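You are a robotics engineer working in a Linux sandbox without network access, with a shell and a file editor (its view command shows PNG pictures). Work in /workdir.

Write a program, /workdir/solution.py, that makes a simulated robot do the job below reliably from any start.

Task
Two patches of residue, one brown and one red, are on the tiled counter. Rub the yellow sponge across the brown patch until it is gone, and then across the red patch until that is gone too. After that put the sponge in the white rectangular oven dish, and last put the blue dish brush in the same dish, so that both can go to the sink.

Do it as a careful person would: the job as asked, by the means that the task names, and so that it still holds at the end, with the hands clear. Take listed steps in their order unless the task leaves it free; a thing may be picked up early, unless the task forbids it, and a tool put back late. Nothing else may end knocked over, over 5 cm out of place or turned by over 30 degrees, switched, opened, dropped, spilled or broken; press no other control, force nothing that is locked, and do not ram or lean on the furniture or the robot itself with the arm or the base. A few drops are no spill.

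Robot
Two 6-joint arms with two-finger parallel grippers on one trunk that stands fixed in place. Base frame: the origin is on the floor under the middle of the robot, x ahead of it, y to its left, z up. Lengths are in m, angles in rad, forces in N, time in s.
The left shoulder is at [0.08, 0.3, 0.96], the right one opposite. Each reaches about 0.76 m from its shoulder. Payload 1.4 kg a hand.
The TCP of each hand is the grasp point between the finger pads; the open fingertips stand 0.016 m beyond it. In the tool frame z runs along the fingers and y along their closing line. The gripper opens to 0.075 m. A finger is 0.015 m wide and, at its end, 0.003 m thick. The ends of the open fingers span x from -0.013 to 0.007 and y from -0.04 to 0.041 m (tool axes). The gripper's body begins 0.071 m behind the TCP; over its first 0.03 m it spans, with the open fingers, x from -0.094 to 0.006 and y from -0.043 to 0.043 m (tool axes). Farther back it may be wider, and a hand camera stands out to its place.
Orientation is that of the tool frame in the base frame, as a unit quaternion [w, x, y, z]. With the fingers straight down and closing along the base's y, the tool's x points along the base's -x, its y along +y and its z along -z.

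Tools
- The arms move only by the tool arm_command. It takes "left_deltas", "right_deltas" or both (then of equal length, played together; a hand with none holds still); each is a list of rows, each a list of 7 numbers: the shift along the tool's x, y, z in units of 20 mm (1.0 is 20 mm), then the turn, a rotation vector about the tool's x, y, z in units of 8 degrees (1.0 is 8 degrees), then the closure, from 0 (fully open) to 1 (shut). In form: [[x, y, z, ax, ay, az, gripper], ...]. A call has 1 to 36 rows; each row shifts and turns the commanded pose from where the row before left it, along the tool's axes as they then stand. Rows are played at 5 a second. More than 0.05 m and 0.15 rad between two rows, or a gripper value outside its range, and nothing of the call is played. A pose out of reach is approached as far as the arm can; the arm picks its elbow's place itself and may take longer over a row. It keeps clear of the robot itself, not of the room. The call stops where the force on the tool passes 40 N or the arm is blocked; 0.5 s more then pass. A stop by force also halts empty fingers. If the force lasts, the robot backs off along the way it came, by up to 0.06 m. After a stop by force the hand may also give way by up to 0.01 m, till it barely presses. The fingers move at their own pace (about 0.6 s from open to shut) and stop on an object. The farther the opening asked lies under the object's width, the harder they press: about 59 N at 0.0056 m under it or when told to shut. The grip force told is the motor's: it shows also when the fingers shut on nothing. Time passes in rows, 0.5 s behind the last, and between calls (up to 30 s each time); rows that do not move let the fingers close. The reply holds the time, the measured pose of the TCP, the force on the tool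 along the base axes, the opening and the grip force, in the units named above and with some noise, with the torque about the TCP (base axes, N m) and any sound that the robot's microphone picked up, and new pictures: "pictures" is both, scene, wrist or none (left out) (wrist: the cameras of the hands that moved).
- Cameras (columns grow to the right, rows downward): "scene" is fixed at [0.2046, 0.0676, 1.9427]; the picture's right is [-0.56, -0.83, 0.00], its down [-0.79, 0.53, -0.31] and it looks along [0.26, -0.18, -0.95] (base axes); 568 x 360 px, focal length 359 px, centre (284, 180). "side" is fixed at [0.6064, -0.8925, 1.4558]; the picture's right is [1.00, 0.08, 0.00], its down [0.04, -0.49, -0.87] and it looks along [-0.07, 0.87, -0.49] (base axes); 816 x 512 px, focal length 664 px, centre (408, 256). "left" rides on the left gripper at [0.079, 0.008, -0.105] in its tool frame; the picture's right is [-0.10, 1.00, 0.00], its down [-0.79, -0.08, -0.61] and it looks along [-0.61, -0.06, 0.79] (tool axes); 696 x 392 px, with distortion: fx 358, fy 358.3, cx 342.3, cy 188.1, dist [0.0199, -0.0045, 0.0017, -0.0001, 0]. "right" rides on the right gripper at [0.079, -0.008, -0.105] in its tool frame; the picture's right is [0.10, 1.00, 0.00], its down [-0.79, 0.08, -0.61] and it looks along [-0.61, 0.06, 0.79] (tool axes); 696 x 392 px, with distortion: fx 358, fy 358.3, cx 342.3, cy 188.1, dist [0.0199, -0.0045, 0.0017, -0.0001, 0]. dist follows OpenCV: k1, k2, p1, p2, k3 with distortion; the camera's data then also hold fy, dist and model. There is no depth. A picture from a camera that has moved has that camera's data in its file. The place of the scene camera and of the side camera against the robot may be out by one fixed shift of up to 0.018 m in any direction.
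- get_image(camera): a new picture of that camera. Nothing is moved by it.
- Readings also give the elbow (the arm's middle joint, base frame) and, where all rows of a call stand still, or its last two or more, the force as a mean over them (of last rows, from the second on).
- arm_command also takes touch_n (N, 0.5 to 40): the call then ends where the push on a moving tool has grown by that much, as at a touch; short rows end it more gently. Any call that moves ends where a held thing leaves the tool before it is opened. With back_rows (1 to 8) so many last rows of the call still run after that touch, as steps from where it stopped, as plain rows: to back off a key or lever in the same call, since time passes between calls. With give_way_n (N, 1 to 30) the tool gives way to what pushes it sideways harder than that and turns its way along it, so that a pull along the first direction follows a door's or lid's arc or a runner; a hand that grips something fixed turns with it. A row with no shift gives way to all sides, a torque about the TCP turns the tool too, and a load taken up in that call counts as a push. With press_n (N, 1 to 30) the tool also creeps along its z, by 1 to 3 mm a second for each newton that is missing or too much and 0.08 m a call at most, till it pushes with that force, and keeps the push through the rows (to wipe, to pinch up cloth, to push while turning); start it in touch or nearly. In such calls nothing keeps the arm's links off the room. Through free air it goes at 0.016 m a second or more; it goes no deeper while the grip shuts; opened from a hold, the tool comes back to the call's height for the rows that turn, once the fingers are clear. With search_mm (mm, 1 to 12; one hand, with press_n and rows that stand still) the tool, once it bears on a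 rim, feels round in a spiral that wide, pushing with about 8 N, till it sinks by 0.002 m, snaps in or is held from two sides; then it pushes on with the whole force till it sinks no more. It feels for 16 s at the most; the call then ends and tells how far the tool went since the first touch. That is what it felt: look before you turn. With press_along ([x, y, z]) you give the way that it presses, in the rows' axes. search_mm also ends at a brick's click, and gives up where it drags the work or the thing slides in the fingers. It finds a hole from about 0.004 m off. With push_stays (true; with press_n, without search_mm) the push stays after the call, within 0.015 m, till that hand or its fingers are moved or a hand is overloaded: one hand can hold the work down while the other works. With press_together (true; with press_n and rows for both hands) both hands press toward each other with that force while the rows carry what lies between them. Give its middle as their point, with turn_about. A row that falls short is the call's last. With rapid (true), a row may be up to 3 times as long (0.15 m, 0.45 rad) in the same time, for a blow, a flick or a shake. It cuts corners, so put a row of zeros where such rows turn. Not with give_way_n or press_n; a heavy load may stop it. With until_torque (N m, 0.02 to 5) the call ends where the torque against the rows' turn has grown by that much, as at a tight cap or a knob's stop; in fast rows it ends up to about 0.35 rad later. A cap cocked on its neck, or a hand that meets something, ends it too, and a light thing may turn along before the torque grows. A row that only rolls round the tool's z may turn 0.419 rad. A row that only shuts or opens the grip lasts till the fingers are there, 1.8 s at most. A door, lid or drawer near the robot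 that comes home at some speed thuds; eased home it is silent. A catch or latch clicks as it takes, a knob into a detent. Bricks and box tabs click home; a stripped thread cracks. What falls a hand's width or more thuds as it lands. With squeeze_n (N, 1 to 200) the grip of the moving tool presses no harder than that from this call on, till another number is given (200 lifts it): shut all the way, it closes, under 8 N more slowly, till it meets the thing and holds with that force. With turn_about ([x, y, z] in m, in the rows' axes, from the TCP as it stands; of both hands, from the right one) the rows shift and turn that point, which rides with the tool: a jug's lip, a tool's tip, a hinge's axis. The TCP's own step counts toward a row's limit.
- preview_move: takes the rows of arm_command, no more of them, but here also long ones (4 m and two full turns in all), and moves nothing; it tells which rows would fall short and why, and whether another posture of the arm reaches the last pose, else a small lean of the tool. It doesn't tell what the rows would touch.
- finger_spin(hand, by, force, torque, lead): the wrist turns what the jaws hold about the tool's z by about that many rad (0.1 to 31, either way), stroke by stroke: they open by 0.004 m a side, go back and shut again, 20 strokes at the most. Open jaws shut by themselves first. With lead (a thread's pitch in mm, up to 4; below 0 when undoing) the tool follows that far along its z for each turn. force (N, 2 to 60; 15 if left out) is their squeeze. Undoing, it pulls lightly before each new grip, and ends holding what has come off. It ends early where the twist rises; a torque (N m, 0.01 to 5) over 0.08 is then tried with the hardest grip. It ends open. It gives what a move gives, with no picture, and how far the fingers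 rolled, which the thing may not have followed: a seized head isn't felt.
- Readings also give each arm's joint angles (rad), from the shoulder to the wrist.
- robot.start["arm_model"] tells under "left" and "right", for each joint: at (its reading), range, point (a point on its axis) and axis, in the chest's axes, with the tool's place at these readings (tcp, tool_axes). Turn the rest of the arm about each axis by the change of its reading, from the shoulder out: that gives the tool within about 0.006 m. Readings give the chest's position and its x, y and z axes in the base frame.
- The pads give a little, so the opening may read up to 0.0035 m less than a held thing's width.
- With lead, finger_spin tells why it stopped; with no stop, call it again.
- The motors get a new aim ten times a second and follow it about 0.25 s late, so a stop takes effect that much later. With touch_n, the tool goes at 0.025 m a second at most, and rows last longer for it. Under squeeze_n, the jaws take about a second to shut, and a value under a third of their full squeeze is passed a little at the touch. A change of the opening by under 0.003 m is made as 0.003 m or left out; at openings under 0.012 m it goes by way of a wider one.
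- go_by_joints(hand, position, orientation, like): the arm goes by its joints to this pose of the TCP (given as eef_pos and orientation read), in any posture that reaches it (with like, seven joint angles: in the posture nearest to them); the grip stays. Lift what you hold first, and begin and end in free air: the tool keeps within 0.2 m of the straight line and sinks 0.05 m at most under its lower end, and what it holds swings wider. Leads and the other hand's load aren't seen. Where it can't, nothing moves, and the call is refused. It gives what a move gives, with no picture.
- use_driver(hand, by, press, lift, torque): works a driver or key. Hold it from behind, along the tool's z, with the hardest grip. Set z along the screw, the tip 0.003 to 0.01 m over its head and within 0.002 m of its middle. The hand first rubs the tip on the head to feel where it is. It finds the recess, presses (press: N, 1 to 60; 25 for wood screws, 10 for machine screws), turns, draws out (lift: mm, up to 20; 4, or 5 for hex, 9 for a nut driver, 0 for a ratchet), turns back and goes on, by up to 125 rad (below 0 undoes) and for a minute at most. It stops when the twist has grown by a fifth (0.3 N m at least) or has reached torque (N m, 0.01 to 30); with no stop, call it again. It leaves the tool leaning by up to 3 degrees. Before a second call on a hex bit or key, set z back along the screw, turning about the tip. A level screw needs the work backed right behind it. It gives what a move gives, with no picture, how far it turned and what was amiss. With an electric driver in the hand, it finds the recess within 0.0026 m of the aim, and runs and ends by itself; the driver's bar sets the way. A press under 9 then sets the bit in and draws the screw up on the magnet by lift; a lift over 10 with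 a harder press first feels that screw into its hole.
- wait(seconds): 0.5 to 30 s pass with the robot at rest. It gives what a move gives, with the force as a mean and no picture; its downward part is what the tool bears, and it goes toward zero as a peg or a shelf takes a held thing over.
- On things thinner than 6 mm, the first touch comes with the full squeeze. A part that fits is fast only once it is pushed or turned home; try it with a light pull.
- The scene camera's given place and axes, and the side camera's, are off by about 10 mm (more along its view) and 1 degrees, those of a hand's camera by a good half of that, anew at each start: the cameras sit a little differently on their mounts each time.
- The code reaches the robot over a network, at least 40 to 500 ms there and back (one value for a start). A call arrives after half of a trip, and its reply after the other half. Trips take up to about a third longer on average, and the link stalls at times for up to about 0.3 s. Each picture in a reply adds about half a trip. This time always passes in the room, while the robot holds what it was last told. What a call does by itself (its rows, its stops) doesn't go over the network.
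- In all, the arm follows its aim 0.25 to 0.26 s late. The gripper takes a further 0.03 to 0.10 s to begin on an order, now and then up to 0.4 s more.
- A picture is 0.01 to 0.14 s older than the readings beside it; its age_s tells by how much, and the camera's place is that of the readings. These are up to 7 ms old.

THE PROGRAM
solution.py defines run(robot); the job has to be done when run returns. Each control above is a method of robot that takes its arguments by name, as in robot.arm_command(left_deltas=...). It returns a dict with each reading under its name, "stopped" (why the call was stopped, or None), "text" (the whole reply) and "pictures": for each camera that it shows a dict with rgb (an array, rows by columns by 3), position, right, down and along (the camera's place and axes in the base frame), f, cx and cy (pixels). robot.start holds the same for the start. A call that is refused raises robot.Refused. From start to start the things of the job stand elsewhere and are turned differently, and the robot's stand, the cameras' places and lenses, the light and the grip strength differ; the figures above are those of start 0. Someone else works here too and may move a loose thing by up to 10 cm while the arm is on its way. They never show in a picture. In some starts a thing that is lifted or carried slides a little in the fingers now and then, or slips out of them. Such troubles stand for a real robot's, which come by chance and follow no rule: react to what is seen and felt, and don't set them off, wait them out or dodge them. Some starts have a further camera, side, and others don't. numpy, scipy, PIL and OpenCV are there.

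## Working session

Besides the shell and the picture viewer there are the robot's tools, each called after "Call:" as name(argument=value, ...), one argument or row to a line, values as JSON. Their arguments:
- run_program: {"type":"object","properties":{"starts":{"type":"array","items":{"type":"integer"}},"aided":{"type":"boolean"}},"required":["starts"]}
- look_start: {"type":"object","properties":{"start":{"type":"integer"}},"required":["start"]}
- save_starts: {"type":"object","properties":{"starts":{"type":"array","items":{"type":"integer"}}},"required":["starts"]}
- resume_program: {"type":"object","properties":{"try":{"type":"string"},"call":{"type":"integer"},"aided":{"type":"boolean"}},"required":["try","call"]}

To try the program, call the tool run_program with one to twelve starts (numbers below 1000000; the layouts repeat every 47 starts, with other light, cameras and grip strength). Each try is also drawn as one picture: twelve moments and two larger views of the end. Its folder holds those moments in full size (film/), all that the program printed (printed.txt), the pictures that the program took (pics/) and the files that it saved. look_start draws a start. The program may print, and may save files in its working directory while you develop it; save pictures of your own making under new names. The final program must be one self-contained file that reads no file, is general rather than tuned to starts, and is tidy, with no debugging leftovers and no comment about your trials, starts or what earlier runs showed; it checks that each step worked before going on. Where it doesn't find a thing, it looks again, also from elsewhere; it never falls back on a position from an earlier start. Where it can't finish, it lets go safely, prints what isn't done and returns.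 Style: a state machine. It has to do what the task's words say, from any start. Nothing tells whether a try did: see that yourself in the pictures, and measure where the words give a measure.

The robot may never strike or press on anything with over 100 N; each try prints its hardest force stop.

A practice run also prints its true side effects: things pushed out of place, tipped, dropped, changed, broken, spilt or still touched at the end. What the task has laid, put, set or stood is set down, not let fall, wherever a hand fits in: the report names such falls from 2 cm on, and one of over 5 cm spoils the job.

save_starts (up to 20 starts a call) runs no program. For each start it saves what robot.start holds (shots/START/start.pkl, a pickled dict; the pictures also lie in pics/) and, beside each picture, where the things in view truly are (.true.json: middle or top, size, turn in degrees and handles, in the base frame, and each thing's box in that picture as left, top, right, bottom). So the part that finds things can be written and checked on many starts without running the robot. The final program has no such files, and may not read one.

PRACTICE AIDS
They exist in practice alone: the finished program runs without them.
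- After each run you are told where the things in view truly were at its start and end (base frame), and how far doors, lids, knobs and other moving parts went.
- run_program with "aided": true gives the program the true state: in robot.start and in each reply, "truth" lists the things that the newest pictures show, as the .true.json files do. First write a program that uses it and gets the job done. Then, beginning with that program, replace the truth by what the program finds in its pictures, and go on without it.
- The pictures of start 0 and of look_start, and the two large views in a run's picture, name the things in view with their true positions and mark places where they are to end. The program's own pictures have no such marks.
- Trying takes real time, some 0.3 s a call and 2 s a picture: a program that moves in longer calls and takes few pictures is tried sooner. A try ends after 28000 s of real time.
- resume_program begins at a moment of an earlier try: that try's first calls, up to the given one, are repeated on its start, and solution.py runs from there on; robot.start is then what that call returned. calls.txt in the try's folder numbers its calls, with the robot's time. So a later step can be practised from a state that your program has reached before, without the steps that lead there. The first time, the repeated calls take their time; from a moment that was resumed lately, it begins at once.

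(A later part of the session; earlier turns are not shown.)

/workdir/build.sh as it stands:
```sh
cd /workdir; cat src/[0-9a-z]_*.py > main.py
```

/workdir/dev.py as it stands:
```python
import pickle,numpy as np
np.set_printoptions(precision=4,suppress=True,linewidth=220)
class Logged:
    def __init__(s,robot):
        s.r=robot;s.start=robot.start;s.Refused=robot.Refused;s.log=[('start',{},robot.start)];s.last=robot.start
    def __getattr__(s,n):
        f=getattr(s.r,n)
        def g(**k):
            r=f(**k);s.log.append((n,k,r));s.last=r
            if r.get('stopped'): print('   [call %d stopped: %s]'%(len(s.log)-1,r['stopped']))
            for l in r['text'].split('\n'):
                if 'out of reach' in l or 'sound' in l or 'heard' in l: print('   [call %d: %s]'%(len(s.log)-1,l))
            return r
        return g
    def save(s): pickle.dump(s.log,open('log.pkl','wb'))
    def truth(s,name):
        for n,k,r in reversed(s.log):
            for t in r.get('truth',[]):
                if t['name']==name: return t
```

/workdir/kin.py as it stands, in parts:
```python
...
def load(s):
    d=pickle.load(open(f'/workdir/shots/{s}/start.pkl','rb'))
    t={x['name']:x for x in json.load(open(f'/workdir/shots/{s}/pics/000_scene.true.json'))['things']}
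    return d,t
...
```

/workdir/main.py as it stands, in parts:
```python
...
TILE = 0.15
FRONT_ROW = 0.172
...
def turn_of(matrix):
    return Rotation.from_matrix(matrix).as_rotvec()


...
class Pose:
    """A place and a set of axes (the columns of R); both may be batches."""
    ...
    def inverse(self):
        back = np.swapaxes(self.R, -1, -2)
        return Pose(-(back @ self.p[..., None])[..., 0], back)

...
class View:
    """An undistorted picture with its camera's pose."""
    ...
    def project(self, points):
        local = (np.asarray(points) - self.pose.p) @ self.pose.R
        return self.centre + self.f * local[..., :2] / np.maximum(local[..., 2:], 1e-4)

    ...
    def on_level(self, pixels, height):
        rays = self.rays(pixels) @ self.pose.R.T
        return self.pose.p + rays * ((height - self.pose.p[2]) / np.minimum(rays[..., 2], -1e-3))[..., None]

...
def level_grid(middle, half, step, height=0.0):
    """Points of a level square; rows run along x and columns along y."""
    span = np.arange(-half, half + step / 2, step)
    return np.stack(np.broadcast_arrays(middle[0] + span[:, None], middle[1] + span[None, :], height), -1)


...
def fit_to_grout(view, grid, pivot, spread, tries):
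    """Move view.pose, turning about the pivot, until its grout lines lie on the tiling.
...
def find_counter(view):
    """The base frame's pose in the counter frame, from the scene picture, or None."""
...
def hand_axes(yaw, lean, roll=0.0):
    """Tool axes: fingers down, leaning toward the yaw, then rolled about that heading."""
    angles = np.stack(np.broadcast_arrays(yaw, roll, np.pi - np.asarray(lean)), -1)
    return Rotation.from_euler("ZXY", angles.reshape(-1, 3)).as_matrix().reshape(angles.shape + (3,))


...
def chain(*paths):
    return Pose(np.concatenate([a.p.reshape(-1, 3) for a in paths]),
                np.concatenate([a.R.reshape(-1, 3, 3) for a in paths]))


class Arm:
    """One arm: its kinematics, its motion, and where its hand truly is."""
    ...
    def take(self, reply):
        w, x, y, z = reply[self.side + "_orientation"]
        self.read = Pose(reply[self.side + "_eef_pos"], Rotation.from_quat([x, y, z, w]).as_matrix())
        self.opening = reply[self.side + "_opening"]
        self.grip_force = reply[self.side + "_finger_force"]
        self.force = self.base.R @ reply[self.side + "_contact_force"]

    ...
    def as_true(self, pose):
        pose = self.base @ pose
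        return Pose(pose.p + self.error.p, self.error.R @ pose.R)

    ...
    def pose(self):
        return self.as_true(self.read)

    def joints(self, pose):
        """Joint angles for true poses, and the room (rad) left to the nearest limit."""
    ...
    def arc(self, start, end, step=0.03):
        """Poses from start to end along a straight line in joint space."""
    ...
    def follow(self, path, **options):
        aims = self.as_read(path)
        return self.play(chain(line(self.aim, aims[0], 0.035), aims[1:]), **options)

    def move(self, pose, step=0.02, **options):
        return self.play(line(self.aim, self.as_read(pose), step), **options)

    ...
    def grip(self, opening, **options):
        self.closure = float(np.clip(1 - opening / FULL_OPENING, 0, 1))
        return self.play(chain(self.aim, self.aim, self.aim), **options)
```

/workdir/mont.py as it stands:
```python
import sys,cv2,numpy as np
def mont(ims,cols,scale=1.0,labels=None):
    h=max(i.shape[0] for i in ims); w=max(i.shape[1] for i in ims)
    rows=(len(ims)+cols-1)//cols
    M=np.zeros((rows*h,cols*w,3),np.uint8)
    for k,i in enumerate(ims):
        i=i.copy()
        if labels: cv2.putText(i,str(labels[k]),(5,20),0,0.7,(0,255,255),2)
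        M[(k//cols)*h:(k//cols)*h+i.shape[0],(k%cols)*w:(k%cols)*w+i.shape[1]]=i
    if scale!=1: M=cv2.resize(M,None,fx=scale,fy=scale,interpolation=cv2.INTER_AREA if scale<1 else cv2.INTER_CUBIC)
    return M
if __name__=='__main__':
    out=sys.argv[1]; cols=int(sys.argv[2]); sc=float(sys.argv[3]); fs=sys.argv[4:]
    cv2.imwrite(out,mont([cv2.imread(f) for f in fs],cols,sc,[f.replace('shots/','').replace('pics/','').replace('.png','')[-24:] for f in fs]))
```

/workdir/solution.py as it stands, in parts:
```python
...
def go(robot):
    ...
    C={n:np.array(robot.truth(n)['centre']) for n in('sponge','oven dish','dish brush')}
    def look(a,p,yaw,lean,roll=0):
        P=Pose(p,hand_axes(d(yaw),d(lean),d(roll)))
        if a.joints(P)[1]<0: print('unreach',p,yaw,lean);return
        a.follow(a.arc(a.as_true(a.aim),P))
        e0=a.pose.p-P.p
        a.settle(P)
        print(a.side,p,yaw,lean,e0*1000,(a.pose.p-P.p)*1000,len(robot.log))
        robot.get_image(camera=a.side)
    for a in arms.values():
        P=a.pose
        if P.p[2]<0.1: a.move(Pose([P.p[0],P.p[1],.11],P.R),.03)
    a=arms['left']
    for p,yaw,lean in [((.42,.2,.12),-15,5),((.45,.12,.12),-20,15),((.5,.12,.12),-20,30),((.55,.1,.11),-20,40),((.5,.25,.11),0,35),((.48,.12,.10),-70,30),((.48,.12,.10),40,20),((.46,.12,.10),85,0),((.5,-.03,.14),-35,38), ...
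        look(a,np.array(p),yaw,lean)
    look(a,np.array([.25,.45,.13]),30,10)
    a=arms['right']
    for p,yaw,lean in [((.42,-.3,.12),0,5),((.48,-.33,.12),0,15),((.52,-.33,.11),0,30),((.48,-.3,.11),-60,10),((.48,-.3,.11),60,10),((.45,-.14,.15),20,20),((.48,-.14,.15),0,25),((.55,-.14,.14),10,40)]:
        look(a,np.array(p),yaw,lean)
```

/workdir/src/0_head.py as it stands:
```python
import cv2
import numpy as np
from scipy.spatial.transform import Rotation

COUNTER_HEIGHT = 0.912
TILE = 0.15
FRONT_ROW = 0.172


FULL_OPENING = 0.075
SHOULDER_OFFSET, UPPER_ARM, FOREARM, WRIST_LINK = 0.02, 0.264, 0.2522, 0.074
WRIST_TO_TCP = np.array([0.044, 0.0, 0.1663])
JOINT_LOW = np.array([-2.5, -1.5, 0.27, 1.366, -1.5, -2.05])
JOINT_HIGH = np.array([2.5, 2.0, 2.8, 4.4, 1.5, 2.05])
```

Call:
run_program(
  starts=[1,0,8,21],
  aided=true,
)

```text
start 1: the program ran to its end; ended at 77 s after 71 calls; force stops 0; side effects: none; picture: runs/005_start1/film.png
truly, at the start (base frame, m): sponge middle [0.587, 0.095, 0.928]; oven dish middle [0.6, -0.12, 0.942], turned 0.0 degrees; dish brush middle [0.645, -0.297, 0.932], turned 174.0 degrees; top drawer middle [0.628, -0.335, 0.78], slid to 0.0 (shut 0.0, open 0.475); left front burner knob middle [0.414, -0.645, 0.832], turned to 128.0 degrees (shut 0.0, open 170.0); second drawer middle [0.628, -0.335, 0.636], slid to 0.0 (shut 0.0, open 0.475); glass pot lid middle [0.53, 0.65, 0.949], turned -90.0 degrees; right pan cupboard door middle [0.429, 0.135, 0.51], turned to 0.0 degrees (shut 0.0, open 108.0)
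truly, at the end (base frame, m): sponge middle [0.587, 0.095, 0.928]; oven dish middle [0.6, -0.12, 0.942], turned 0.0 degrees; dish brush middle [0.645, -0.297, 0.932], turned 174.0 degrees; top drawer middle [0.628, -0.335, 0.78], slid to 0.0 (shut 0.0, open 0.475); glass pot lid middle [0.53, 0.65, 0.949], turned -90.0 degrees; tongs middle [0.778, -0.463, 0.927], turned 4.0 degrees; raw poblano pepper middle [0.805, 0.189, 0.942], turned -170.0 degrees
truly, parts that move: top drawer slides from 0 (shut) to 475 (open) mm: 0 at the start, 0 to 0 on the way, 0 at the end; left front burner knob turns from 0 (shut) to 170 (open) degrees: 128 at the start, 128 to 128 on the way, 128 at the end; second drawer slides from 0 (shut) to 475 (open) mm: 0 at the start, 0 to 0 on the way, 0 at the end; right pan cupboard door turns from 0 (shut) to 108 (open) degrees: 0 at the start, 0 to 0 on the way, 0 at the end; kitchen scale tare button slides from 0 (shut) to 2 (open) mm: -0 at the start, -0 to -0 on the way, -0 at the end
unreach [0.42 0.2  0.12] -15 5
left [0.45 0.12 0.12] -20 15 [-4.8  2.8  1.5] [-0.2 -0.7 -4.3] 9
left [0.5  0.12 0.12] -20 30 [-1.4 -1.7 -4.4] [0.2 0.2 0.7] 15
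left [0.55 0.1  0.11] -20 40 [-2.2  0.7  4.5] [ 1.3 -0.3  2.6] 22
left [0.5  0.25 0.11] 0 35 [ 1.3 -1.9 -0.8] [0.1 0.4 1.7] 29
left [0.48 0.12 0.1 ] -70 30 [0.1 3.2 2.8] [ 0.3 -0.8 -0.9] 35
unreach [0.48 0.12 0.1 ] 40 20
unreach [0.46 0.12 0.1 ] 85 0
unreach [ 0.5  -0.03  0.14] -35 38
left [0.4  0.2  0.12] -15 30 [-0.8 -1.9  0.6] [-0.4 -0.4 -1.2] 39
left [0.25 0.45 0.13] 30 10 [-0.4  2.5 -1.1] [-0.1 -0.6  0.6] 44
unreach [ 0.42 -0.3   0.12] 0 5
right [ 0.48 -0.33  0.12] 0 15 [-1.3  3.8  3.3] [ 1.1 -0.5 -4.5] 51
right [ 0.52 -0.33  0.11] 0 30 [-1.1 -1.  -3.3] [ 0.5  0.7 -0.6] 57
unreach [ 0.48 -0.3   0.11] -60 10
unreach [ 0.48 -0.3   0.11] 60 10
right [ 0.45 -0.14  0.15] 20 20 [-0.2 -0.4  3.7] [-0.1  0.3  0.8] 61
right [ 0.48 -0.14  0.15] 0 25 [-0.4  0.4  3. ] [ 0.1 -0.6 -1.1] 67
right [ 0.55 -0.14  0.14] 10 40 [ 1.1  1.2 -6.1] [0.3 1.3 0.2] 71

start 0: the program ran to its end; ended at 58 s after 61 calls; force stops 0; side effects: none; picture: runs/005_start0/film.png
truly, at the start (base frame, m): sponge middle [0.531, 0.105, 0.928]; oven dish middle [0.607, -0.146, 0.942], turned -165.0 degrees; dish brush middle [0.604, -0.37, 0.932], turned -10.0 degrees; left front burner knob middle [0.364, -0.645, 0.832], turned to 128.0 degrees (shut 0.0, open 170.0); left rear burner knob middle [0.364, -0.755, 0.832], turned to 128.0 degrees (shut 0.0, open 170.0); glass pot lid middle [0.48, 0.65, 0.949], turned -90.0 degrees; top drawer middle [0.578, -0.335, 0.78], slid to 0.0 (shut 0.0, open 0.475); raw poblano pepper middle [0.739, 0.242, 0.941], turned 11.0 degrees
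truly, at the end (base frame, m): sponge middle [0.531, 0.105, 0.928]; oven dish middle [0.607, -0.146, 0.942], turned -165.0 degrees; dish brush middle [0.604, -0.37, 0.932], turned -10.0 degrees; glass pot lid middle [0.48, 0.65, 0.949], turned -90.0 degrees; top drawer middle [0.578, -0.335, 0.78], slid to 0.0 (shut 0.0, open 0.475); tongs middle [0.728, -0.463, 0.927], turned 4.0 degrees; raw poblano pepper middle [0.755, 0.189, 0.942], turned -170.0 degrees; dinner plate middle [0.745, 0.215, 0.924], turned -90.0 degrees; dial middle [0.97, -0.18, 0.96], turned to 0.0 degrees (shut 0.0, open 355.0); raw poblano pepper middle [0.739, 0.242, 0.941], turned 11.0 degrees; kitchen timer middle [0.97, -0.18, 0.929], turned -82.0 degrees
truly, parts that move: left front burner knob turns from 0 (shut) to 170 (open) degrees: 128 at the start, 128 to 128 on the way, 128 at the end; left rear burner knob turns from 0 (shut) to 170 (open) degrees: 128 at the start, 128 to 128 on the way, 128 at the end; top drawer slides from 0 (shut) to 475 (open) mm: 0 at the start, 0 to 0 on the way, 0 at the end; kitchen scale tare button slides from 0 (shut) to 2 (open) mm: -0 at the start, -0 to -0 on the way, -0 at the end; second drawer slides from 0 (shut) to 475 (open) mm: 0 at the start, 0 to 0 on the way, 0 at the end; dial turns from 0 (shut) to 355 (open) degrees: 0 at the start, 0 to 0 on the way, 0 at the end
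unreach [0.42 0.2  0.12] -15 5
left [0.45 0.12 0.12] -20 15 [-0.7  1.   4. ] [ 0.   0.3 -0.7] 4
left [0.5  0.12 0.12] -20 30 [ 0.2  0.1 -3.9] [-0.2 -0.4 -0.6] 9
left [0.55 0.1  0.11] -20 40 [-2.   1.1  6.7] [ 0.9  0.4 -0.8] 14
left [0.5  0.25 0.11] 0 35 [ 0.1 -1.5 -3. ] [ 0.1  0.2 -0.9] 18
left [0.48 0.12 0.1 ] -70 30 [1.  2.6 3.5] [-0.9 -0.5 -1. ] 25
unreach [0.48 0.12 0.1 ] 40 20
unreach [0.46 0.12 0.1 ] 85 0
unreach [ 0.5  -0.03  0.14] -35 38
left [0.4  0.2  0.12] -15 30 [ 0.1 -3.  -1. ] [-0.5  1.  -0.6] 29
left [0.25 0.45 0.13] 30 10 [-0.2  1.9 -2.3] [-0.5  0.1 -0.1] 33
unreach [ 0.42 -0.3   0.12] 0 5
right [ 0.48 -0.33  0.12] 0 15 [-2.7 -0.6  2.3] [ 0.1  0.1 -1.1] 40
right [ 0.52 -0.33  0.11] 0 30 [-0.1 -1.1 -2.4] [-0.3 -0.1 -1. ] 45
unreach [ 0.48 -0.3   0.11] -60 10
unreach [ 0.48 -0.3   0.11] 60 10
right [ 0.45 -0.14  0.15] 20 20 [-2.5 -0.2  2.1] [ 1.4 -0.2 -1.9] 52
right [ 0.48 -0.14  0.15] 0 25 [-1.7  0.9  1.8] [ 0.3 -1.1  0.3] 57
right [ 0.55 -0.14  0.14] 10 40 [ 1.4  1.4 -3.8] [-0.2  0.  -0.7] 61

start 8: the program ran to its end; ended at 67 s after 64 calls; force stops 0; side effects: none; picture: runs/005_start8/film.png
truly, at the start (base frame, m): sponge middle [0.638, 0.173, 0.928]; oven dish middle [0.679, -0.071, 0.942], turned -5.0 degrees; dish brush middle [0.68, -0.31, 0.932], turned -16.0 degrees; left front burner knob middle [0.464, -0.595, 0.832], turned to 128.0 degrees (shut 0.0, open 170.0); top drawer middle [0.678, -0.285, 0.78], slid to 0.0 (shut 0.0, open 0.475); right pan cupboard door middle [0.479, 0.185, 0.51], turned to 0.0 degrees (shut 0.0, open 108.0); second drawer middle [0.678, -0.285, 0.636], slid to 0.0 (shut 0.0, open 0.475)
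truly, at the end (base frame, m): sponge middle [0.638, 0.173, 0.928]; oven dish middle [0.679, -0.071, 0.942], turned -5.0 degrees; dish brush middle [0.68, -0.31, 0.932], turned -16.0 degrees; top drawer middle [0.678, -0.285, 0.78], slid to 0.0 (shut 0.0, open 0.475); tongs middle [0.828, -0.413, 0.927], turned 4.0 degrees; glass pot lid middle [0.58, 0.7, 0.949], turned -90.0 degrees; second drawer middle [0.678, -0.285, 0.636], slid to 0.0 (shut 0.0, open 0.475)
truly, parts that move: left front burner knob turns from 0 (shut) to 170 (open) degrees: 128 at the start, 128 to 128 on the way, 128 at the end; top drawer slides from 0 (shut) to 475 (open) mm: 0 at the start, 0 to 0 on the way, 0 at the end; right pan cupboard door turns from 0 (shut) to 108 (open) degrees: 0 at the start, 0 to 0 on the way, 0 at the end; second drawer slides from 0 (shut) to 475 (open) mm: 0 at the start, 0 to 0 on the way, 0 at the end
unreach [0.42 0.2  0.12] -15 5
left [0.45 0.12 0.12] -20 15 [-1.8  0.2  2.7] [-0.1  0.1 -0.9] 6
left [0.5  0.12 0.12] -20 30 [-1.  -1.9 -3.7] [-0.4  0.1  1.4] 12
left [0.55 0.1  0.11] -20 40 [-3.3 -0.9  1.6] [ 0.8 -0.1 -0. ] 17
left [0.5  0.25 0.11] 0 35 [ 2.  -1.5 -4.5] [ 0.2  0.2 -0.4] 21
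left [0.48 0.12 0.1 ] -70 30 [0.1 2.3 1.8] [0.  0.7 1. ] 25
unreach [0.48 0.12 0.1 ] 40 20
unreach [0.46 0.12 0.1 ] 85 0
unreach [ 0.5  -0.03  0.14] -35 38
left [0.4  0.2  0.12] -15 30 [-1.6 -1.8 -1.3] [0.7 0.  0.3] 30
left [0.25 0.45 0.13] 30 10 [ 1.3  1.5 -3.2] [-0.3 -0.2  1.1] 35
unreach [ 0.42 -0.3   0.12] 0 5
   [call 41: right hand out of reach, approached as far as the arm can: row 1 (row 1: joint 4 at its end (1 is at the shoulder); short by 0.013 m and 0.017 rad)]
right [ 0.48 -0.33  0.12] 0 15 [4.9 1.2 1. ] [  0.4   0.2 -11.3] 42
right [ 0.52 -0.33  0.11] 0 30 [-21.6   1.3  -1. ] [-0.2  0.8  0.3] 47
unreach [ 0.48 -0.3   0.11] -60 10
unreach [ 0.48 -0.3   0.11] 60 10
   [call 48: right hand out of reach, approached as far as the arm can: row 8 (row 8: joint 4 at its end (1 is at the shoulder); short by 0.01 m and 0.017 rad)]
   [call 51: right hand out of reach, approached as far as the arm can: row 1 (row 1: joint 4 at its end (1 is at the shoulder); short by 0.004 m and 0.0 rad)]
right [ 0.45 -0.14  0.15] 20 20 [6.6 0.5 7.5] [-1.9 -0.4 -1.5] 52
right [ 0.48 -0.14  0.15] 0 25 [-3.5 -0.6  5.9] [ 0.1  0.4 -4.6] 59
right [ 0.55 -0.14  0.14] 10 40 [-17.7  -4.5  -9.1] [-0.2 -0.2 -0.1] 64

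start 21: the program ran to its end; ended at 57 s after 59 calls; force stops 0; side effects: none; picture: runs/005_start21/film.png
truly, at the start (base frame, m): sponge middle [0.592, 0.155, 0.928]; oven dish middle [0.696, -0.117, 0.942], turned 7.0 degrees; dish brush middle [0.653, -0.298, 0.932], turned 177.0 degrees; left front burner knob middle [0.414, -0.595, 0.832], turned to 128.0 degrees (shut 0.0, open 170.0); top drawer middle [0.628, -0.285, 0.78], slid to 0.0 (shut 0.0, open 0.475); second drawer middle [0.628, -0.285, 0.636], slid to 0.0 (shut 0.0, open 0.475); right pan cupboard door middle [0.429, 0.185, 0.51], turned to 0.0 degrees (shut 0.0, open 108.0); left rear burner knob middle [0.414, -0.705, 0.832], turned to 128.0 degrees (shut 0.0, open 170.0)
truly, at the end (base frame, m): sponge middle [0.592, 0.155, 0.928]; oven dish middle [0.696, -0.117, 0.942], turned 7.0 degrees; dish brush middle [0.653, -0.298, 0.932], turned 177.0 degrees; top drawer middle [0.628, -0.285, 0.78], slid to 0.0 (shut 0.0, open 0.475); tongs middle [0.778, -0.413, 0.927], turned 4.0 degrees; glass pot lid middle [0.53, 0.7, 0.949], turned -90.0 degrees; second drawer middle [0.628, -0.285, 0.636], slid to 0.0 (shut 0.0, open 0.475)
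truly, parts that move: left front burner knob turns from 0 (shut) to 170 (open) degrees: 128 at the start, 128 to 128 on the way, 128 at the end; top drawer slides from 0 (shut) to 475 (open) mm: 0 at the start, 0 to 0 on the way, 0 at the end; second drawer slides from 0 (shut) to 475 (open) mm: 0 at the start, 0 to 0 on the way, 0 at the end; right pan cupboard door turns from 0 (shut) to 108 (open) degrees: 0 at the start, 0 to 0 on the way, 0 at the end; left rear burner knob turns from 0 (shut) to 170 (open) degrees: 128 at the start, 128 to 128 on the way, 128 at the end
unreach [0.42 0.2  0.12] -15 5
left [0.45 0.12 0.12] -20 15 [-4.6  4.2  2.9] [-0.2 -0.1 -0.7] 8
left [0.5  0.12 0.12] -20 30 [ 0.6 -2.1 -3.1] [-1.5  0.7  4.6] 15
left [0.55 0.1  0.11] -20 40 [-1.   0.5  7.8] [-0.3  0.3 -0.1] 19
left [0.5  0.25 0.11] 0 35 [ 3.1 -1.5 -1.5] [-0.8  0.6  1.5] 26
left [0.48 0.12 0.1 ] -70 30 [-0.2  3.6  2. ] [ 0.7  0.4 -0.1] 30
unreach [0.48 0.12 0.1 ] 40 20
unreach [0.46 0.12 0.1 ] 85 0
unreach [ 0.5  -0.03  0.14] -35 38
left [0.4  0.2  0.12] -15 30 [ 0.7 -1.7 -1.2] [ 0.   0.  -0.5] 34
left [0.25 0.45 0.13] 30 10 [ 0.   0.7 -2.6] [-0.4 -0.1 -0.8] 38
unreach [ 0.42 -0.3   0.12] 0 5
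right [ 0.48 -0.33  0.12] 0 15 [-0.9  1.8  1.7] [ 0.5 -0.5 -0.6] 42
right [ 0.52 -0.33  0.11] 0 30 [ 1.1  0.3 -4.2] [-0.7  0.4  0.1] 47
unreach [ 0.48 -0.3   0.11] -60 10
unreach [ 0.48 -0.3   0.11] 60 10
right [ 0.45 -0.14  0.15] 20 20 [0.3 0.6 0.7] [0.2 1.  0.7] 50
right [ 0.48 -0.14  0.15] 0 25 [-1.8  0.2  2. ] [ 0.4  0.3 -0.2] 54
right [ 0.55 -0.14  0.14] 10 40 [-0.1  1.8 -7.2] [ 0.7 -0.5 -0.4] 59
```

```bash
cd /workdir; cat > t5.py <<'E'
from main import *
import pickle,sys,time
from mont import mont
np.set_printoptions(precision=1,suppress=True,linewidth=200)
def overlay(v):
    im=v.rgb[:,:,::-1].copy()
    for x in [0]+list(FRONT_ROW+TILE*np.arange(4)):
        P=np.stack(np.broadcast_arrays(x,np.arange(-.9,.9,.01),0.),-1)
        for u in v.project(P):
            if abs(u).max()<2000: cv2.circle(im,tuple(np.round(u).astype(int)),1,(0,255,0),-1)
    for y in TILE*np.arange(-6,7):
        P=np.stack(np.broadcast_arrays(np.arange(0,.65,.01),y,0.),-1)
        for u in v.project(P):
            if abs(u).max()<2000: cv2.circle(im,tuple(np.round(u).astype(int)),1,(255,255,0),-1)
    return im
if __name__=='__main__':
  for run in sys.argv[1:]:
    L=pickle.load(open(f'runs/{run}/log.pkl','rb'))
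    class Rb: start=L[0][2]
    v=View(Rb.start['pictures']['scene']);base=find_counter(v)
    arms={h:Arm(Rb,h) for h in('left','right')};ims=[]
    bi=base.inverse();print(run,bi.p*1000,np.degrees(turn_of(bi.R))[2])
    for n,k,r in L[1:]:
        if n!='get_image':
            for a in arms.values():a.take(r)
            continue
        a=arms[k['camera']];a.base=base;v=View(r['pictures'][a.side]);P=a.pose
        v.pose=P@a.mount;c=v.pose
        v.usable=cv2.erode((cv2.blur(v.rgb.mean(2),(9,9))>np.percentile(v.rgb.mean(2),85)*.42).astype('u1'),np.ones((3,3)))>0
        v.usable=cv2.morphologyEx(v.usable.astype('u1'),cv2.MORPH_CLOSE,np.ones((21,21)))>0
        t0=time.time();cov=fit_to_grout(v,level_grid(v.on_level([348,130],0),.3,.0015),P.p,np.array([.015]*3+[.05]*3),8)
        T=v.pose@a.mount.inverse()
        print(a.side,a.read.p*1000,'dp',(T.p-P.p)*1000,'dR',np.degrees(turn_of(T.R@P.R.T)),'dRtool',np.degrees(turn_of(P.R.T@T.R)),None if cov is None else (np.sqrt(np.diag(cov))*1000)[:3],round(time.time()-t0,2))
        ims.append(overlay(v))
    cv2.imwrite(f'v/{run}.png',mont(ims,3,.85))
E
python3 t5.py 005_start1 005_start0 005_start8 005_start21
python3 - <<'E'
import cv2
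from mont import mont
ims=[]
for s in (0,7,26):
  for h in('left','right'):
    im=cv2.imread(f'shots/{s}/pics/000_{h}.png');ims.append(cv2.resize(im[110:200,200:480],None,fx=3,fy=3,interpolation=cv2.INTER_CUBIC))
cv2.imwrite('v/a.png',mont(ims,2))
E
```

```text
005_start1 [419.7 -25.7 912. ] 0.0
left [ 449.8  119.3 1027.7] dp [-10.1  25.5   0. ] dR [ 0.1 -3.2  0.4] dRtool [-1.3 -3.  -0.1] [0.5 1.  0.6] 0.05
left [ 500.2  120.2 1032.7] dp [ -8.8 -24.5  -3.1] dR [ 1.3 -4.2  1.5] dRtool [-3.  -3.6  0.1] [1.6 2.  1.5] 0.06
left [ 551.3   99.7 1024.6] dp [-18.2  29.7  14.5] dR [ -1.4 -10.8   3.3] dRtool [ -4.  -10.6  -1. ] [5.2 1.4 1.5] 0.05
left [ 500.1  250.4 1023.7] dp [-13.1  26.5   6.5] dR [ 0.6 -2.8  0.5] dRtool [-0.8 -2.8 -0.1] [0.6 0.5 0.6] 0.08
left [ 480.3  119.2 1011.1] dp [-14.1  24.8   2.1] dR [ 0.8 -2.8  0.3] dRtool [-2.7 -0.2  1.1] [1.  1.4 1.3] 0.04
left [ 399.6  199.6 1030.8] dp [-10.7  25.6   5.5] dR [ 0.2 -3.1  0.3] dRtool [-1.  -3.   0.2] [0.5 0.5 0.5] 0.07
left [ 249.9  449.4 1042.6] dp [-12.1  37.4   0.1] dR [ 2.3 -1.4  0.2] dRtool [-1.3 -2.3  0. ] [0.9 0.9 1.2] 0.05
right [ 481.1 -330.5 1027.5] dp [-11.   34.7  -8.3] dR [0.8 1.2 1.9] dRtool [-1.3  1.2 -1.6] [0.6 0.4 0.5] 0.07
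right [ 520.5 -329.3 1021.4] dp [-11.3  33.2  -5.8] dR [0.4 1.9 1.8] dRtool [-1.2  1.9 -1.3] [0.7 0.6 0.6] 0.05
right [ 449.9 -139.7 1062.8] dp [-10.3  21.   -6.2] dR [0.  1.7 2. ] dRtool [-1.3  1.6 -1.6] [0.7 0.9 0.8] 0.05
right [ 480.1 -140.6 1060.9] dp [-10.2  18.4 -13.1] dR [0.2 0.7 2.8] dRtool [-1.3  0.7 -2.4] [1.2 1.6 1.2] 0.05
right [ 550.3 -138.7 1052.2] dp [ 0.6 39.  11.5] dR [ -1.5 -11.1   1. ] dRtool [  2.  -10.7  -3. ] [6.1 1.2 1.5] 0.06
005_start0 [358.  -79.8 912. ] 0.0
left [ 450.   120.3 1031.3] dp [-12.1 -21.9  -9.5] dR [ 3.3  1.3 -2.6] dRtool [-1.9  2.3  3.2] [0.7 0.9 0.5] 0.05
left [ 499.8  119.6 1031.4] dp [-13.1 -24.2  -8.5] dR [ 3.7  1.3 -2.1] dRtool [-1.5  2.5  3.3] [1.  0.9 0.8] 0.05
left [ 550.9  100.4 1021.2] dp [-3.4  5.9  9.8] dR [ 3.6 -7.7  1.4] dRtool [-5.5 -6.   2.8] [8.5 6.5 3.9] 0.06
left [ 500.1  250.2 1021.1] dp [-13.9 -23.8  -6.6] dR [ 3.3  2.4 -2. ] dRtool [-1.5  2.4  3.5] [0.4 0.6 0.6] 0.05
left [ 479.1  119.5 1011. ] dp [-18.  -32.3  -7.8] dR [ 3.6  0.2 -2.2] dRtool [0.2 3.4 2.4] [1.1 0.6 0.8] 0.05
left [ 399.5  201.  1031.4] dp [-11.4 -24.3  -6.8] dR [ 3.5  1.7 -2.1] dRtool [-1.4  2.5  3.3] [0.4 0.5 0.4] 0.06
left [ 249.5  450.1 1041.9] dp [-14.7 -24.1  -7.9] dR [ 0.1  3.  -2.9] dRtool [-1.1  2.6  3.2] [0.6 0.7 1. ] 0.05
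right [ 480.1 -329.9 1030.9] dp [-22.4 -13.6  -3.3] dR [-0.2 -2.4 -1.6] dRtool [ 0.6 -2.4  1.5] [0.5 1.2 0.8] 0.07
right [ 519.7 -330.1 1021. ] dp [-22.9 -12.7   0.4] dR [ 0.2 -2.3 -1.6] dRtool [ 0.6 -2.3  1.5] [0.8 1.  1. ] 0.09
right [ 451.4 -140.2 1060.1] dp [-25.  -10.3  -1.6] dR [ 0.5 -2.1 -1.7] dRtool [ 0.8 -2.1  1.6] [0.7 1.2 1.1] 0.06
right [ 480.3 -141.1 1062.3] dp [-23.8 -11.   -0.7] dR [ 1.  -2.3 -1.2] dRtool [-0.3 -2.3  1.5] [0.7 1.7 0.7] 0.05
right [ 549.8 -140.  1051.3] dp [-26.  -10.6   2.3] dR [ 1.  -1.8 -1.1] dRtool [ 0.3 -2.   1.3] [1.3 2.5 1. ] 0.07
005_start8 [469.2   9.6 912. ] 0.5
left [ 449.9  120.1 1031.1] dp [-17.   21.9  -6.8] dR [-0.8  3.5  2.1] dRtool [ 1.3  3.  -2.6] [0.4 0.5 0.5] 0.06
left [ 499.6  120.1 1033.4] dp [-17.1  20.9 -10.1] dR [-1.2  3.6  1.6] dRtool [ 1.3  2.9 -2.6] [0.5 0.7 0.5] 0.05
left [ 550.8   99.9 1022. ] dp [-11.3  20.7  -7.5] dR [ -1.  -11.3   2. ] dRtool [ -3.6 -11.    0.4] [6.3 1.9 2.1] 0.07
left [ 500.2  250.2 1021.6] dp [-19.1  15.5 -10.4] dR [-2.3  3.   1.1] dRtool [ 1.3  2.9 -2.2] [0.6 0.4 0.6] 0.08
left [ 480.   120.7 1013. ] dp [-16.6  24.8  -9.2] dR [-0.2  3.8  1.9] dRtool [ 2.2  1.1 -3.4] [0.5 0.9 1.4] 0.06
left [ 400.7  200.  1032.3] dp [-16.7  17.4  -9.8] dR [-1.5  3.4  1.4] dRtool [ 1.3  2.9 -2.4] [0.4 0.6 0.5] 0.07
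left [ 249.7  449.8 1043.1] dp [-10.7   6.8  -2.8] dR [-4.4  1.2  1.8] dRtool [ 2.9  3.2 -2.4] [2.2 2.6 3.8] 0.04
right [ 480.4 -329.8 1020.7] dp [-18.8  22.2  -7.6] dR [ 0.5  4.1 -1.1] dRtool [-0.2  4.1  1.2] [0.3 0.4 0.4] 0.08
right [ 519.8 -329.2 1022.3] dp [10.7 19.3 17.3] dR [ 0.6 -2.  -2.1] dRtool [ 0.5 -2.   2.1] [3.4 1.2 2.5] 0.06
right [ 448.1 -140.4 1060.5] dp [-17.7   6.8  -8.5] dR [-1.6  3.9 -1.4] dRtool [0.7 4.2 1.3] [0.5 0.5 0.6] 0.07
right [ 480.1 -139.6 1057.4] dp [-20.9  10.3 -11.4] dR [-1.4  3.7 -1.3] dRtool [1.8 3.7 0.6] [0.5 0.7 0.5] 0.08
right [ 549.8 -140.2 1051.9] dp [-19.7 -10.1 -34.5] dR [ 1.4 -0.1  2.8] dRtool [-2.9 -0.4 -1.2] [1.2 1.  1.3] 0.06
005_start21 [425.4 -10.1 912. ] -0.4999999999999829
left [ 449.8  119.9 1031.3] dp [-3.4 -4.1 -0.9] dR [-1.1 -2.2  3. ] dRtool [-0.4 -2.4 -3. ] [0.5 0.6 0.5] 0.05
left [ 498.5  120.7 1036.6] dp [-5.5 -5.8  3.4] dR [-1.9 -1.5  2.5] dRtool [-0.2 -2.1 -2.8] [0.9 1.1 0.7] 0.05
left [ 549.7  100.3 1021.9] dp [-8.1 -6.  10.2] dR [-1.3 -0.7  1.6] dRtool [-0.3 -1.  -1.8] [1.4 0.9 1.9] 0.05
left [ 499.2  250.6 1023.5] dp [-4.3 -3.7  5.5] dR [-1.9 -2.3  2.6] dRtool [ 0.1 -2.2 -3.2] [0.6 0.6 0.6] 0.06
left [ 480.7  120.4 1011.9] dp [-6.5 -6.3  1.8] dR [-0.3 -1.2  3. ] dRtool [-2.4 -0.7 -2.1] [0.8 1.1 0.8] 0.05
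left [ 400.   200.  1031.5] dp [-2.6 -5.1  4. ] dR [-1.7 -1.9  2.6] dRtool [-0.3 -2.3 -2.9] [0.4 0.5 0.4] 0.07
left [ 249.6  449.9 1041.2] dp [ 0.9  8.1 -1.9] dR [ 1.1 -1.7  2.7] dRtool [-0.5 -2.1 -2.7] [0.6 1.3 1. ] 0.05
right [ 480.5 -330.5 1031.4] dp [  0.3   5.3 -14.7] dR [-2.2  1.   0.2] dRtool [ 2.1  1.  -0.8] [0.7 0.5 0.3] 0.08
right [ 519.3 -329.6 1022.1] dp [-38.3   6.6 -15.8] dR [-2.7 -9.6 -2. ] dRtool [ 3.4 -9.5  0.3] [1.6 0.5 1. ] 0.09
right [ 450.2 -139.  1062.7] dp [  3.3   3.9 -13.7] dR [-2.7  0.  -0.2] dRtool [ 2.5  1.  -0.7] [0.4 0.5 0.6] 0.08
right [ 480.4 -139.7 1061.8] dp [-5.5 11.  -9. ] dR [-5.6 -1.  -3.5] dRtool [ 6.5 -1.   0.9] [1.  0.8 1.1] 0.07
right [ 550.7 -140.5 1051.6] dp [  3.5   5.1 -10.6] dR [-2.6  0.4 -0.8] dRtool [ 2.4  0.9 -1. ] [0.6 1.9 0.7] 0.07
```

View /workdir/v/005_start1.png

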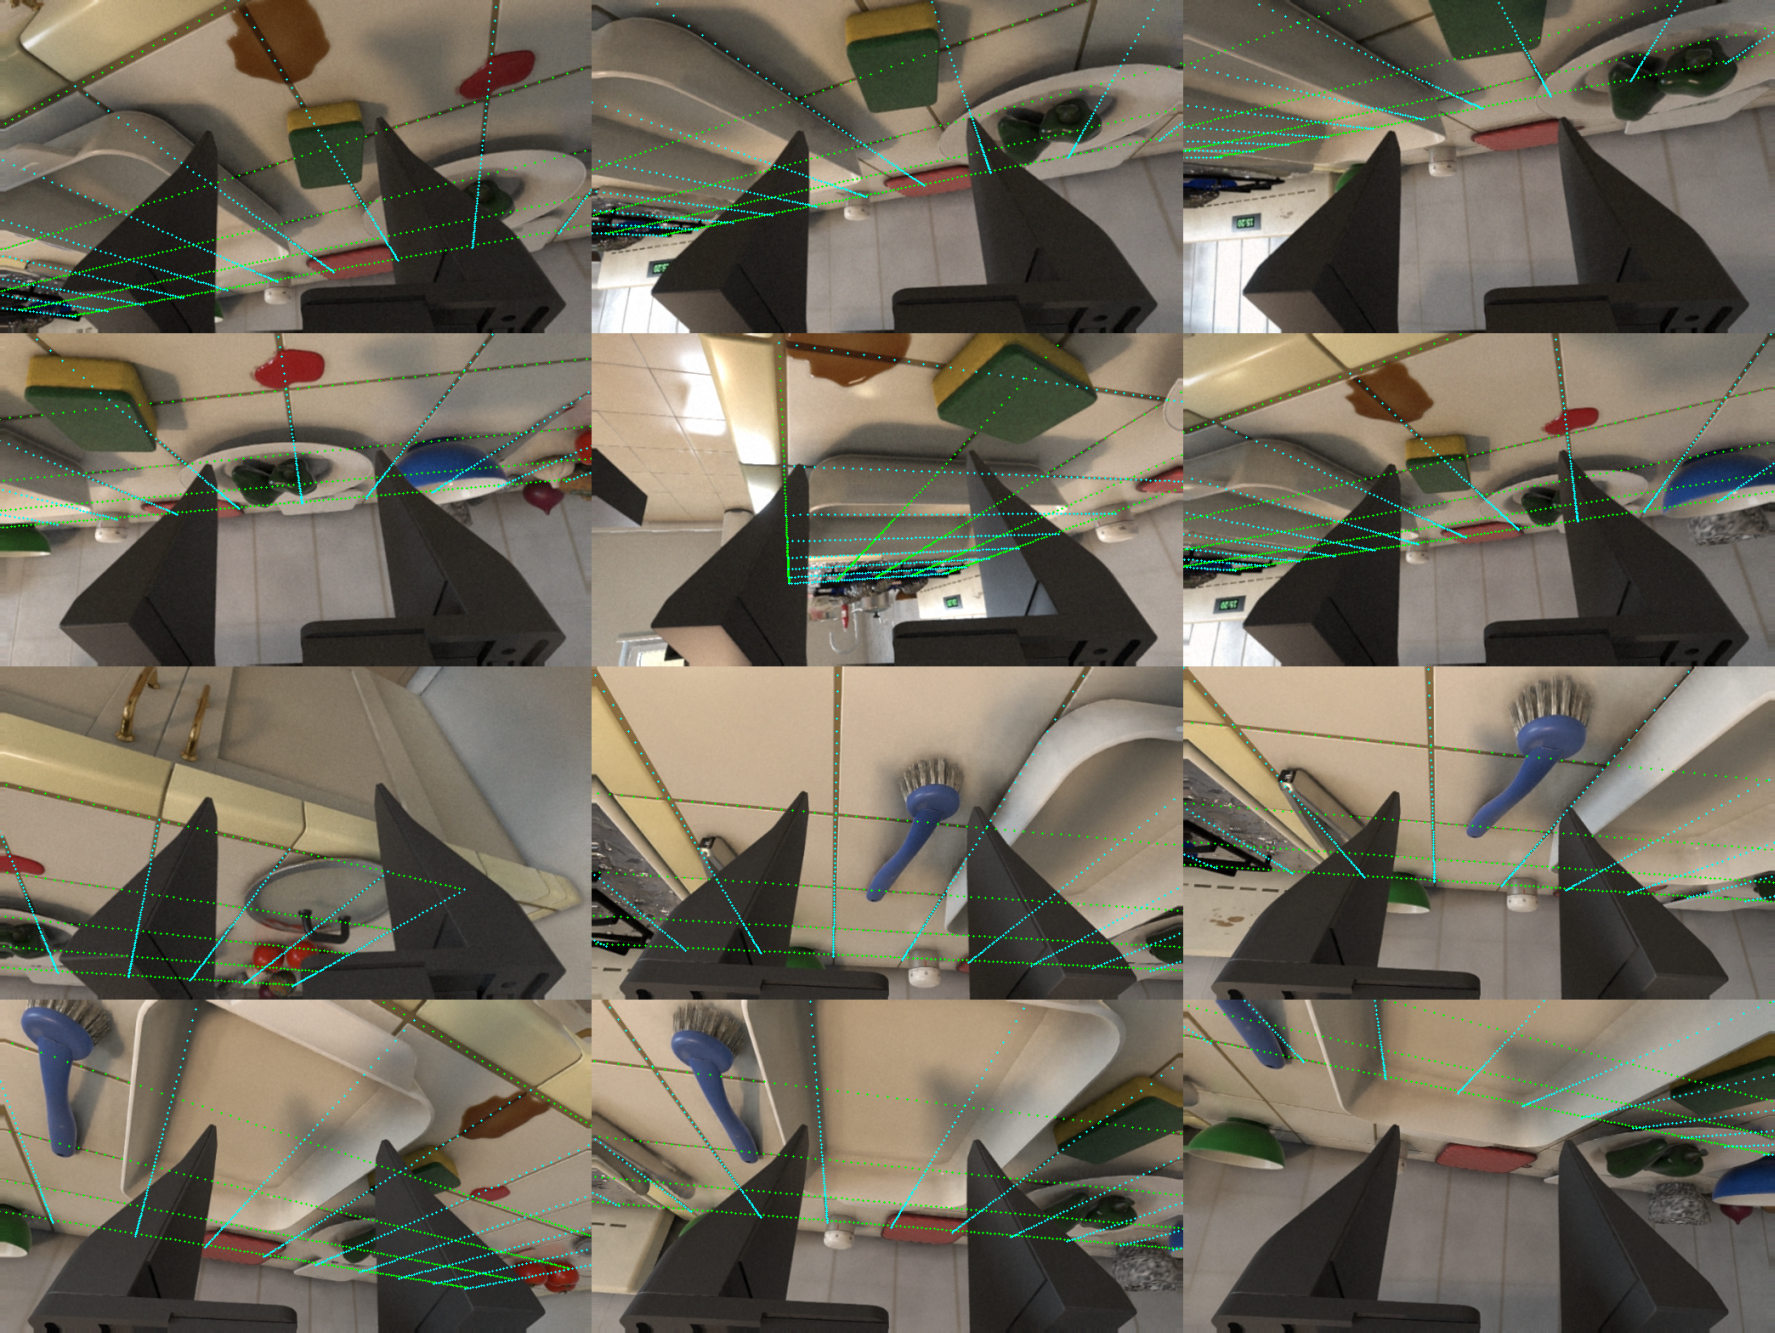

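```bash
cd /workdir; python3 - <<'E'
s=open('solution.py').read()
i=s.index('    def look(')
s=s[:i]+'''    def look(a,p,yaw,lean,roll=0):
        P=Pose(p,hand_axes(d(yaw),d(lean),d(roll)))
        if a.joints(P)[1]<0.05: return
        path=a.arc(a.as_true(a.aim),P)
        a.follow(chain(path,P),pictures='wrist')
        return True
    for a in arms.values():
        P=a.pose
        if P.p[2]<0.1: a.move(Pose([P.p[0],P.p[1],.11],P.R),.03)
    rng=np.random.default_rng(1)
    for h,xr,yr in(('left',(.36,.58),(.08,.45)),('right',(.36,.58),(-.45,-.25))):
        a=arms[h];n=0
        while n<16:
            yaw=rng.uniform(-100,100);lean=rng.uniform(-15,35);roll=rng.uniform(-25,25)
            P=Pose([rng.uniform(*xr),rng.uniform(*yr),rng.uniform(.09,.13)],hand_axes(d(yaw),d(lean),d(roll)))
            if look(a,P.p,yaw,lean,roll): n+=1
        look(a,np.array([.3,.35*a.sign,.12]),0,15)
        for o in (.06,.045,.03,0.,.075): a.grip(o,pictures='wrist')
'''
open('solution.py','w').write(s)
E
sed -i 's/1.366, -1.5/1.39, -1.5/' src/0_head.py; sh build.sh
```

```text
(no output)
```

Call:
run_program(
  starts=[0,41,10],
  aided=true,
)

```text
start 0: the program ran to its end; ended at 123 s after 44 calls; force stops 0; side effects: none; picture: runs/006_start0/film.png
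truly, at the start (base frame, m): sponge middle [0.531, 0.105, 0.928]; oven dish middle [0.607, -0.146, 0.942], turned -165.0 degrees; dish brush middle [0.604, -0.37, 0.932], turned -10.0 degrees; left front burner knob middle [0.364, -0.645, 0.832], turned to 128.0 degrees (shut 0.0, open 170.0); left rear burner knob middle [0.364, -0.755, 0.832], turned to 128.0 degrees (shut 0.0, open 170.0); glass pot lid middle [0.48, 0.65, 0.949], turned -90.0 degrees; top drawer middle [0.578, -0.335, 0.78], slid to 0.0 (shut 0.0, open 0.475); raw poblano pepper middle [0.739, 0.242, 0.941], turned 11.0 degrees
truly, at the end (base frame, m): sponge middle [0.531, 0.105, 0.928]; oven dish middle [0.607, -0.146, 0.942], turned -165.0 degrees; dish brush middle [0.604, -0.37, 0.932], turned -10.0 degrees; left front burner knob middle [0.364, -0.645, 0.832], turned to 128.0 degrees (shut 0.0, open 170.0); glass pot lid middle [0.48, 0.65, 0.949], turned -90.0 degrees; top drawer middle [0.578, -0.335, 0.78], slid to 0.0 (shut 0.0, open 0.475); tongs middle [0.728, -0.463, 0.927], turned 4.0 degrees; cereal bowl middle [0.73, 0.435, 0.946], turned -90.0 degrees
truly, parts that move: left front burner knob turns from 0 (shut) to 170 (open) degrees: 128 at the start, 128 to 128 on the way, 128 at the end; left rear burner knob turns from 0 (shut) to 170 (open) degrees: 128 at the start, 128 to 128 on the way, 128 at the end; top drawer slides from 0 (shut) to 475 (open) mm: 0 at the start, 0 to 0 on the way, 0 at the end; kitchen scale tare button slides from 0 (shut) to 2 (open) mm: -0 at the start, -0 to -0 on the way, -0 at the end; second drawer slides from 0 (shut) to 475 (open) mm: 0 at the start, 0 to 0 on the way, 0 at the end; dial turns from 0 (shut) to 355 (open) degrees: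 0 at the start, 0 to 0 on the way, 0 at the end

start 41: the program ran to its end; ended at 119 s after 44 calls; force stops 0; side effects: none; picture: runs/006_start41/film.png
truly, at the start (base frame, m): sponge middle [0.545, 0.143, 0.928]; oven dish middle [0.545, -0.14, 0.942], turned -4.0 degrees; dish brush middle [0.572, -0.346, 0.932], turned 18.0 degrees; left front burner knob middle [0.364, -0.645, 0.832], turned to 128.0 degrees (shut 0.0, open 170.0); left rear burner knob middle [0.364, -0.755, 0.832], turned to 128.0 degrees (shut 0.0, open 170.0); glass pot lid middle [0.48, 0.65, 0.949], turned -90.0 degrees; top drawer middle [0.578, -0.335, 0.78], slid to 0.0 (shut 0.0, open 0.475)
truly, at the end (base frame, m): sponge middle [0.545, 0.143, 0.928]; oven dish middle [0.545, -0.14, 0.942], turned -4.0 degrees; dish brush middle [0.572, -0.346, 0.932], turned 18.0 degrees; glass pot lid middle [0.48, 0.65, 0.949], turned -90.0 degrees; left front burner knob middle [0.364, -0.645, 0.832], turned to 128.0 degrees (shut 0.0, open 170.0); top drawer middle [0.578, -0.335, 0.78], slid to 0.0 (shut 0.0, open 0.475); tongs middle [0.728, -0.463, 0.927], turned 4.0 degrees; cereal bowl middle [0.73, 0.435, 0.946], turned -90.0 degrees
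truly, parts that move: left front burner knob turns from 0 (shut) to 170 (open) degrees: 128 at the start, 128 to 128 on the way, 128 at the end; left rear burner knob turns from 0 (shut) to 170 (open) degrees: 128 at the start, 128 to 128 on the way, 128 at the end; top drawer slides from 0 (shut) to 475 (open) mm: 0 at the start, 0 to 0 on the way, 0 at the end; kitchen scale tare button slides from 0 (shut) to 2 (open) mm: -0 at the start, -0 to -0 on the way, -0 at the end; second drawer slides from 0 (shut) to 475 (open) mm: 0 at the start, 0 to 0 on the way, 0 at the end; dial turns from 0 (shut) to 355 (open) degrees: 0 at the start, 0 to 0 on the way, 0 at the end

start 10: the program ran to its end; ended at 118 s after 44 calls; force stops 0; side effects: none; picture: runs/006_start10/film.png
truly, at the start (base frame, m): sponge middle [0.533, 0.116, 0.928]; oven dish middle [0.689, -0.12, 0.942], turned 177.0 degrees; dish brush middle [0.55, -0.353, 0.932], turned -162.0 degrees; left front burner knob middle [0.364, -0.645, 0.832], turned to 128.0 degrees (shut 0.0, open 170.0); left rear burner knob middle [0.364, -0.755, 0.832], turned to 128.0 degrees (shut 0.0, open 170.0); glass pot lid middle [0.48, 0.65, 0.949], turned -90.0 degrees; top drawer middle [0.578, -0.335, 0.78], slid to 0.0 (shut 0.0, open 0.475); raw poblano pepper middle [0.739, 0.242, 0.941], turned 11.0 degrees
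truly, at the end (base frame, m): sponge middle [0.533, 0.116, 0.928]; oven dish middle [0.689, -0.12, 0.942], turned 177.0 degrees; dish brush middle [0.55, -0.353, 0.932], turned -162.0 degrees; left front burner knob middle [0.364, -0.645, 0.832], turned to 128.0 degrees (shut 0.0, open 170.0); glass pot lid middle [0.48, 0.65, 0.949], turned -90.0 degrees; top drawer middle [0.578, -0.335, 0.78], slid to 0.0 (shut 0.0, open 0.475); tongs middle [0.728, -0.463, 0.927], turned 4.0 degrees; cereal bowl middle [0.73, 0.435, 0.946], turned -90.0 degrees
truly, parts that move: left front burner knob turns from 0 (shut) to 170 (open) degrees: 128 at the start, 128 to 128 on the way, 128 at the end; left rear burner knob turns from 0 (shut) to 170 (open) degrees: 128 at the start, 128 to 128 on the way, 128 at the end; top drawer slides from 0 (shut) to 475 (open) mm: 0 at the start, 0 to 0 on the way, 0 at the end; kitchen scale tare button slides from 0 (shut) to 2 (open) mm: -0 at the start, -0 to -0 on the way, -0 at the end; second drawer slides from 0 (shut) to 475 (open) mm: 0 at the start, 0 to 0 on the way, 0 at the end; dial turns from 0 (shut) to 355 (open) degrees: 0 at the start, 0 to 0 on the way, 0 at the end
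```

```bash
cd /workdir; python3 - <<'E'
import cv2,glob
from mont import mont
fs=sorted(glob.glob('runs/006_start41/pics/*_left.png'))[-5:]+sorted(glob.glob('runs/006_start41/pics/*_right.png'))[-1:]
ims=[cv2.resize(cv2.imread(f)[100:220,200:500],None,fx=2.3,fy=2.3,interpolation=cv2.INTER_CUBIC) for f in fs]
cv2.imwrite('v/a.png',mont(ims,2))
E
```

```text
(no output)
```

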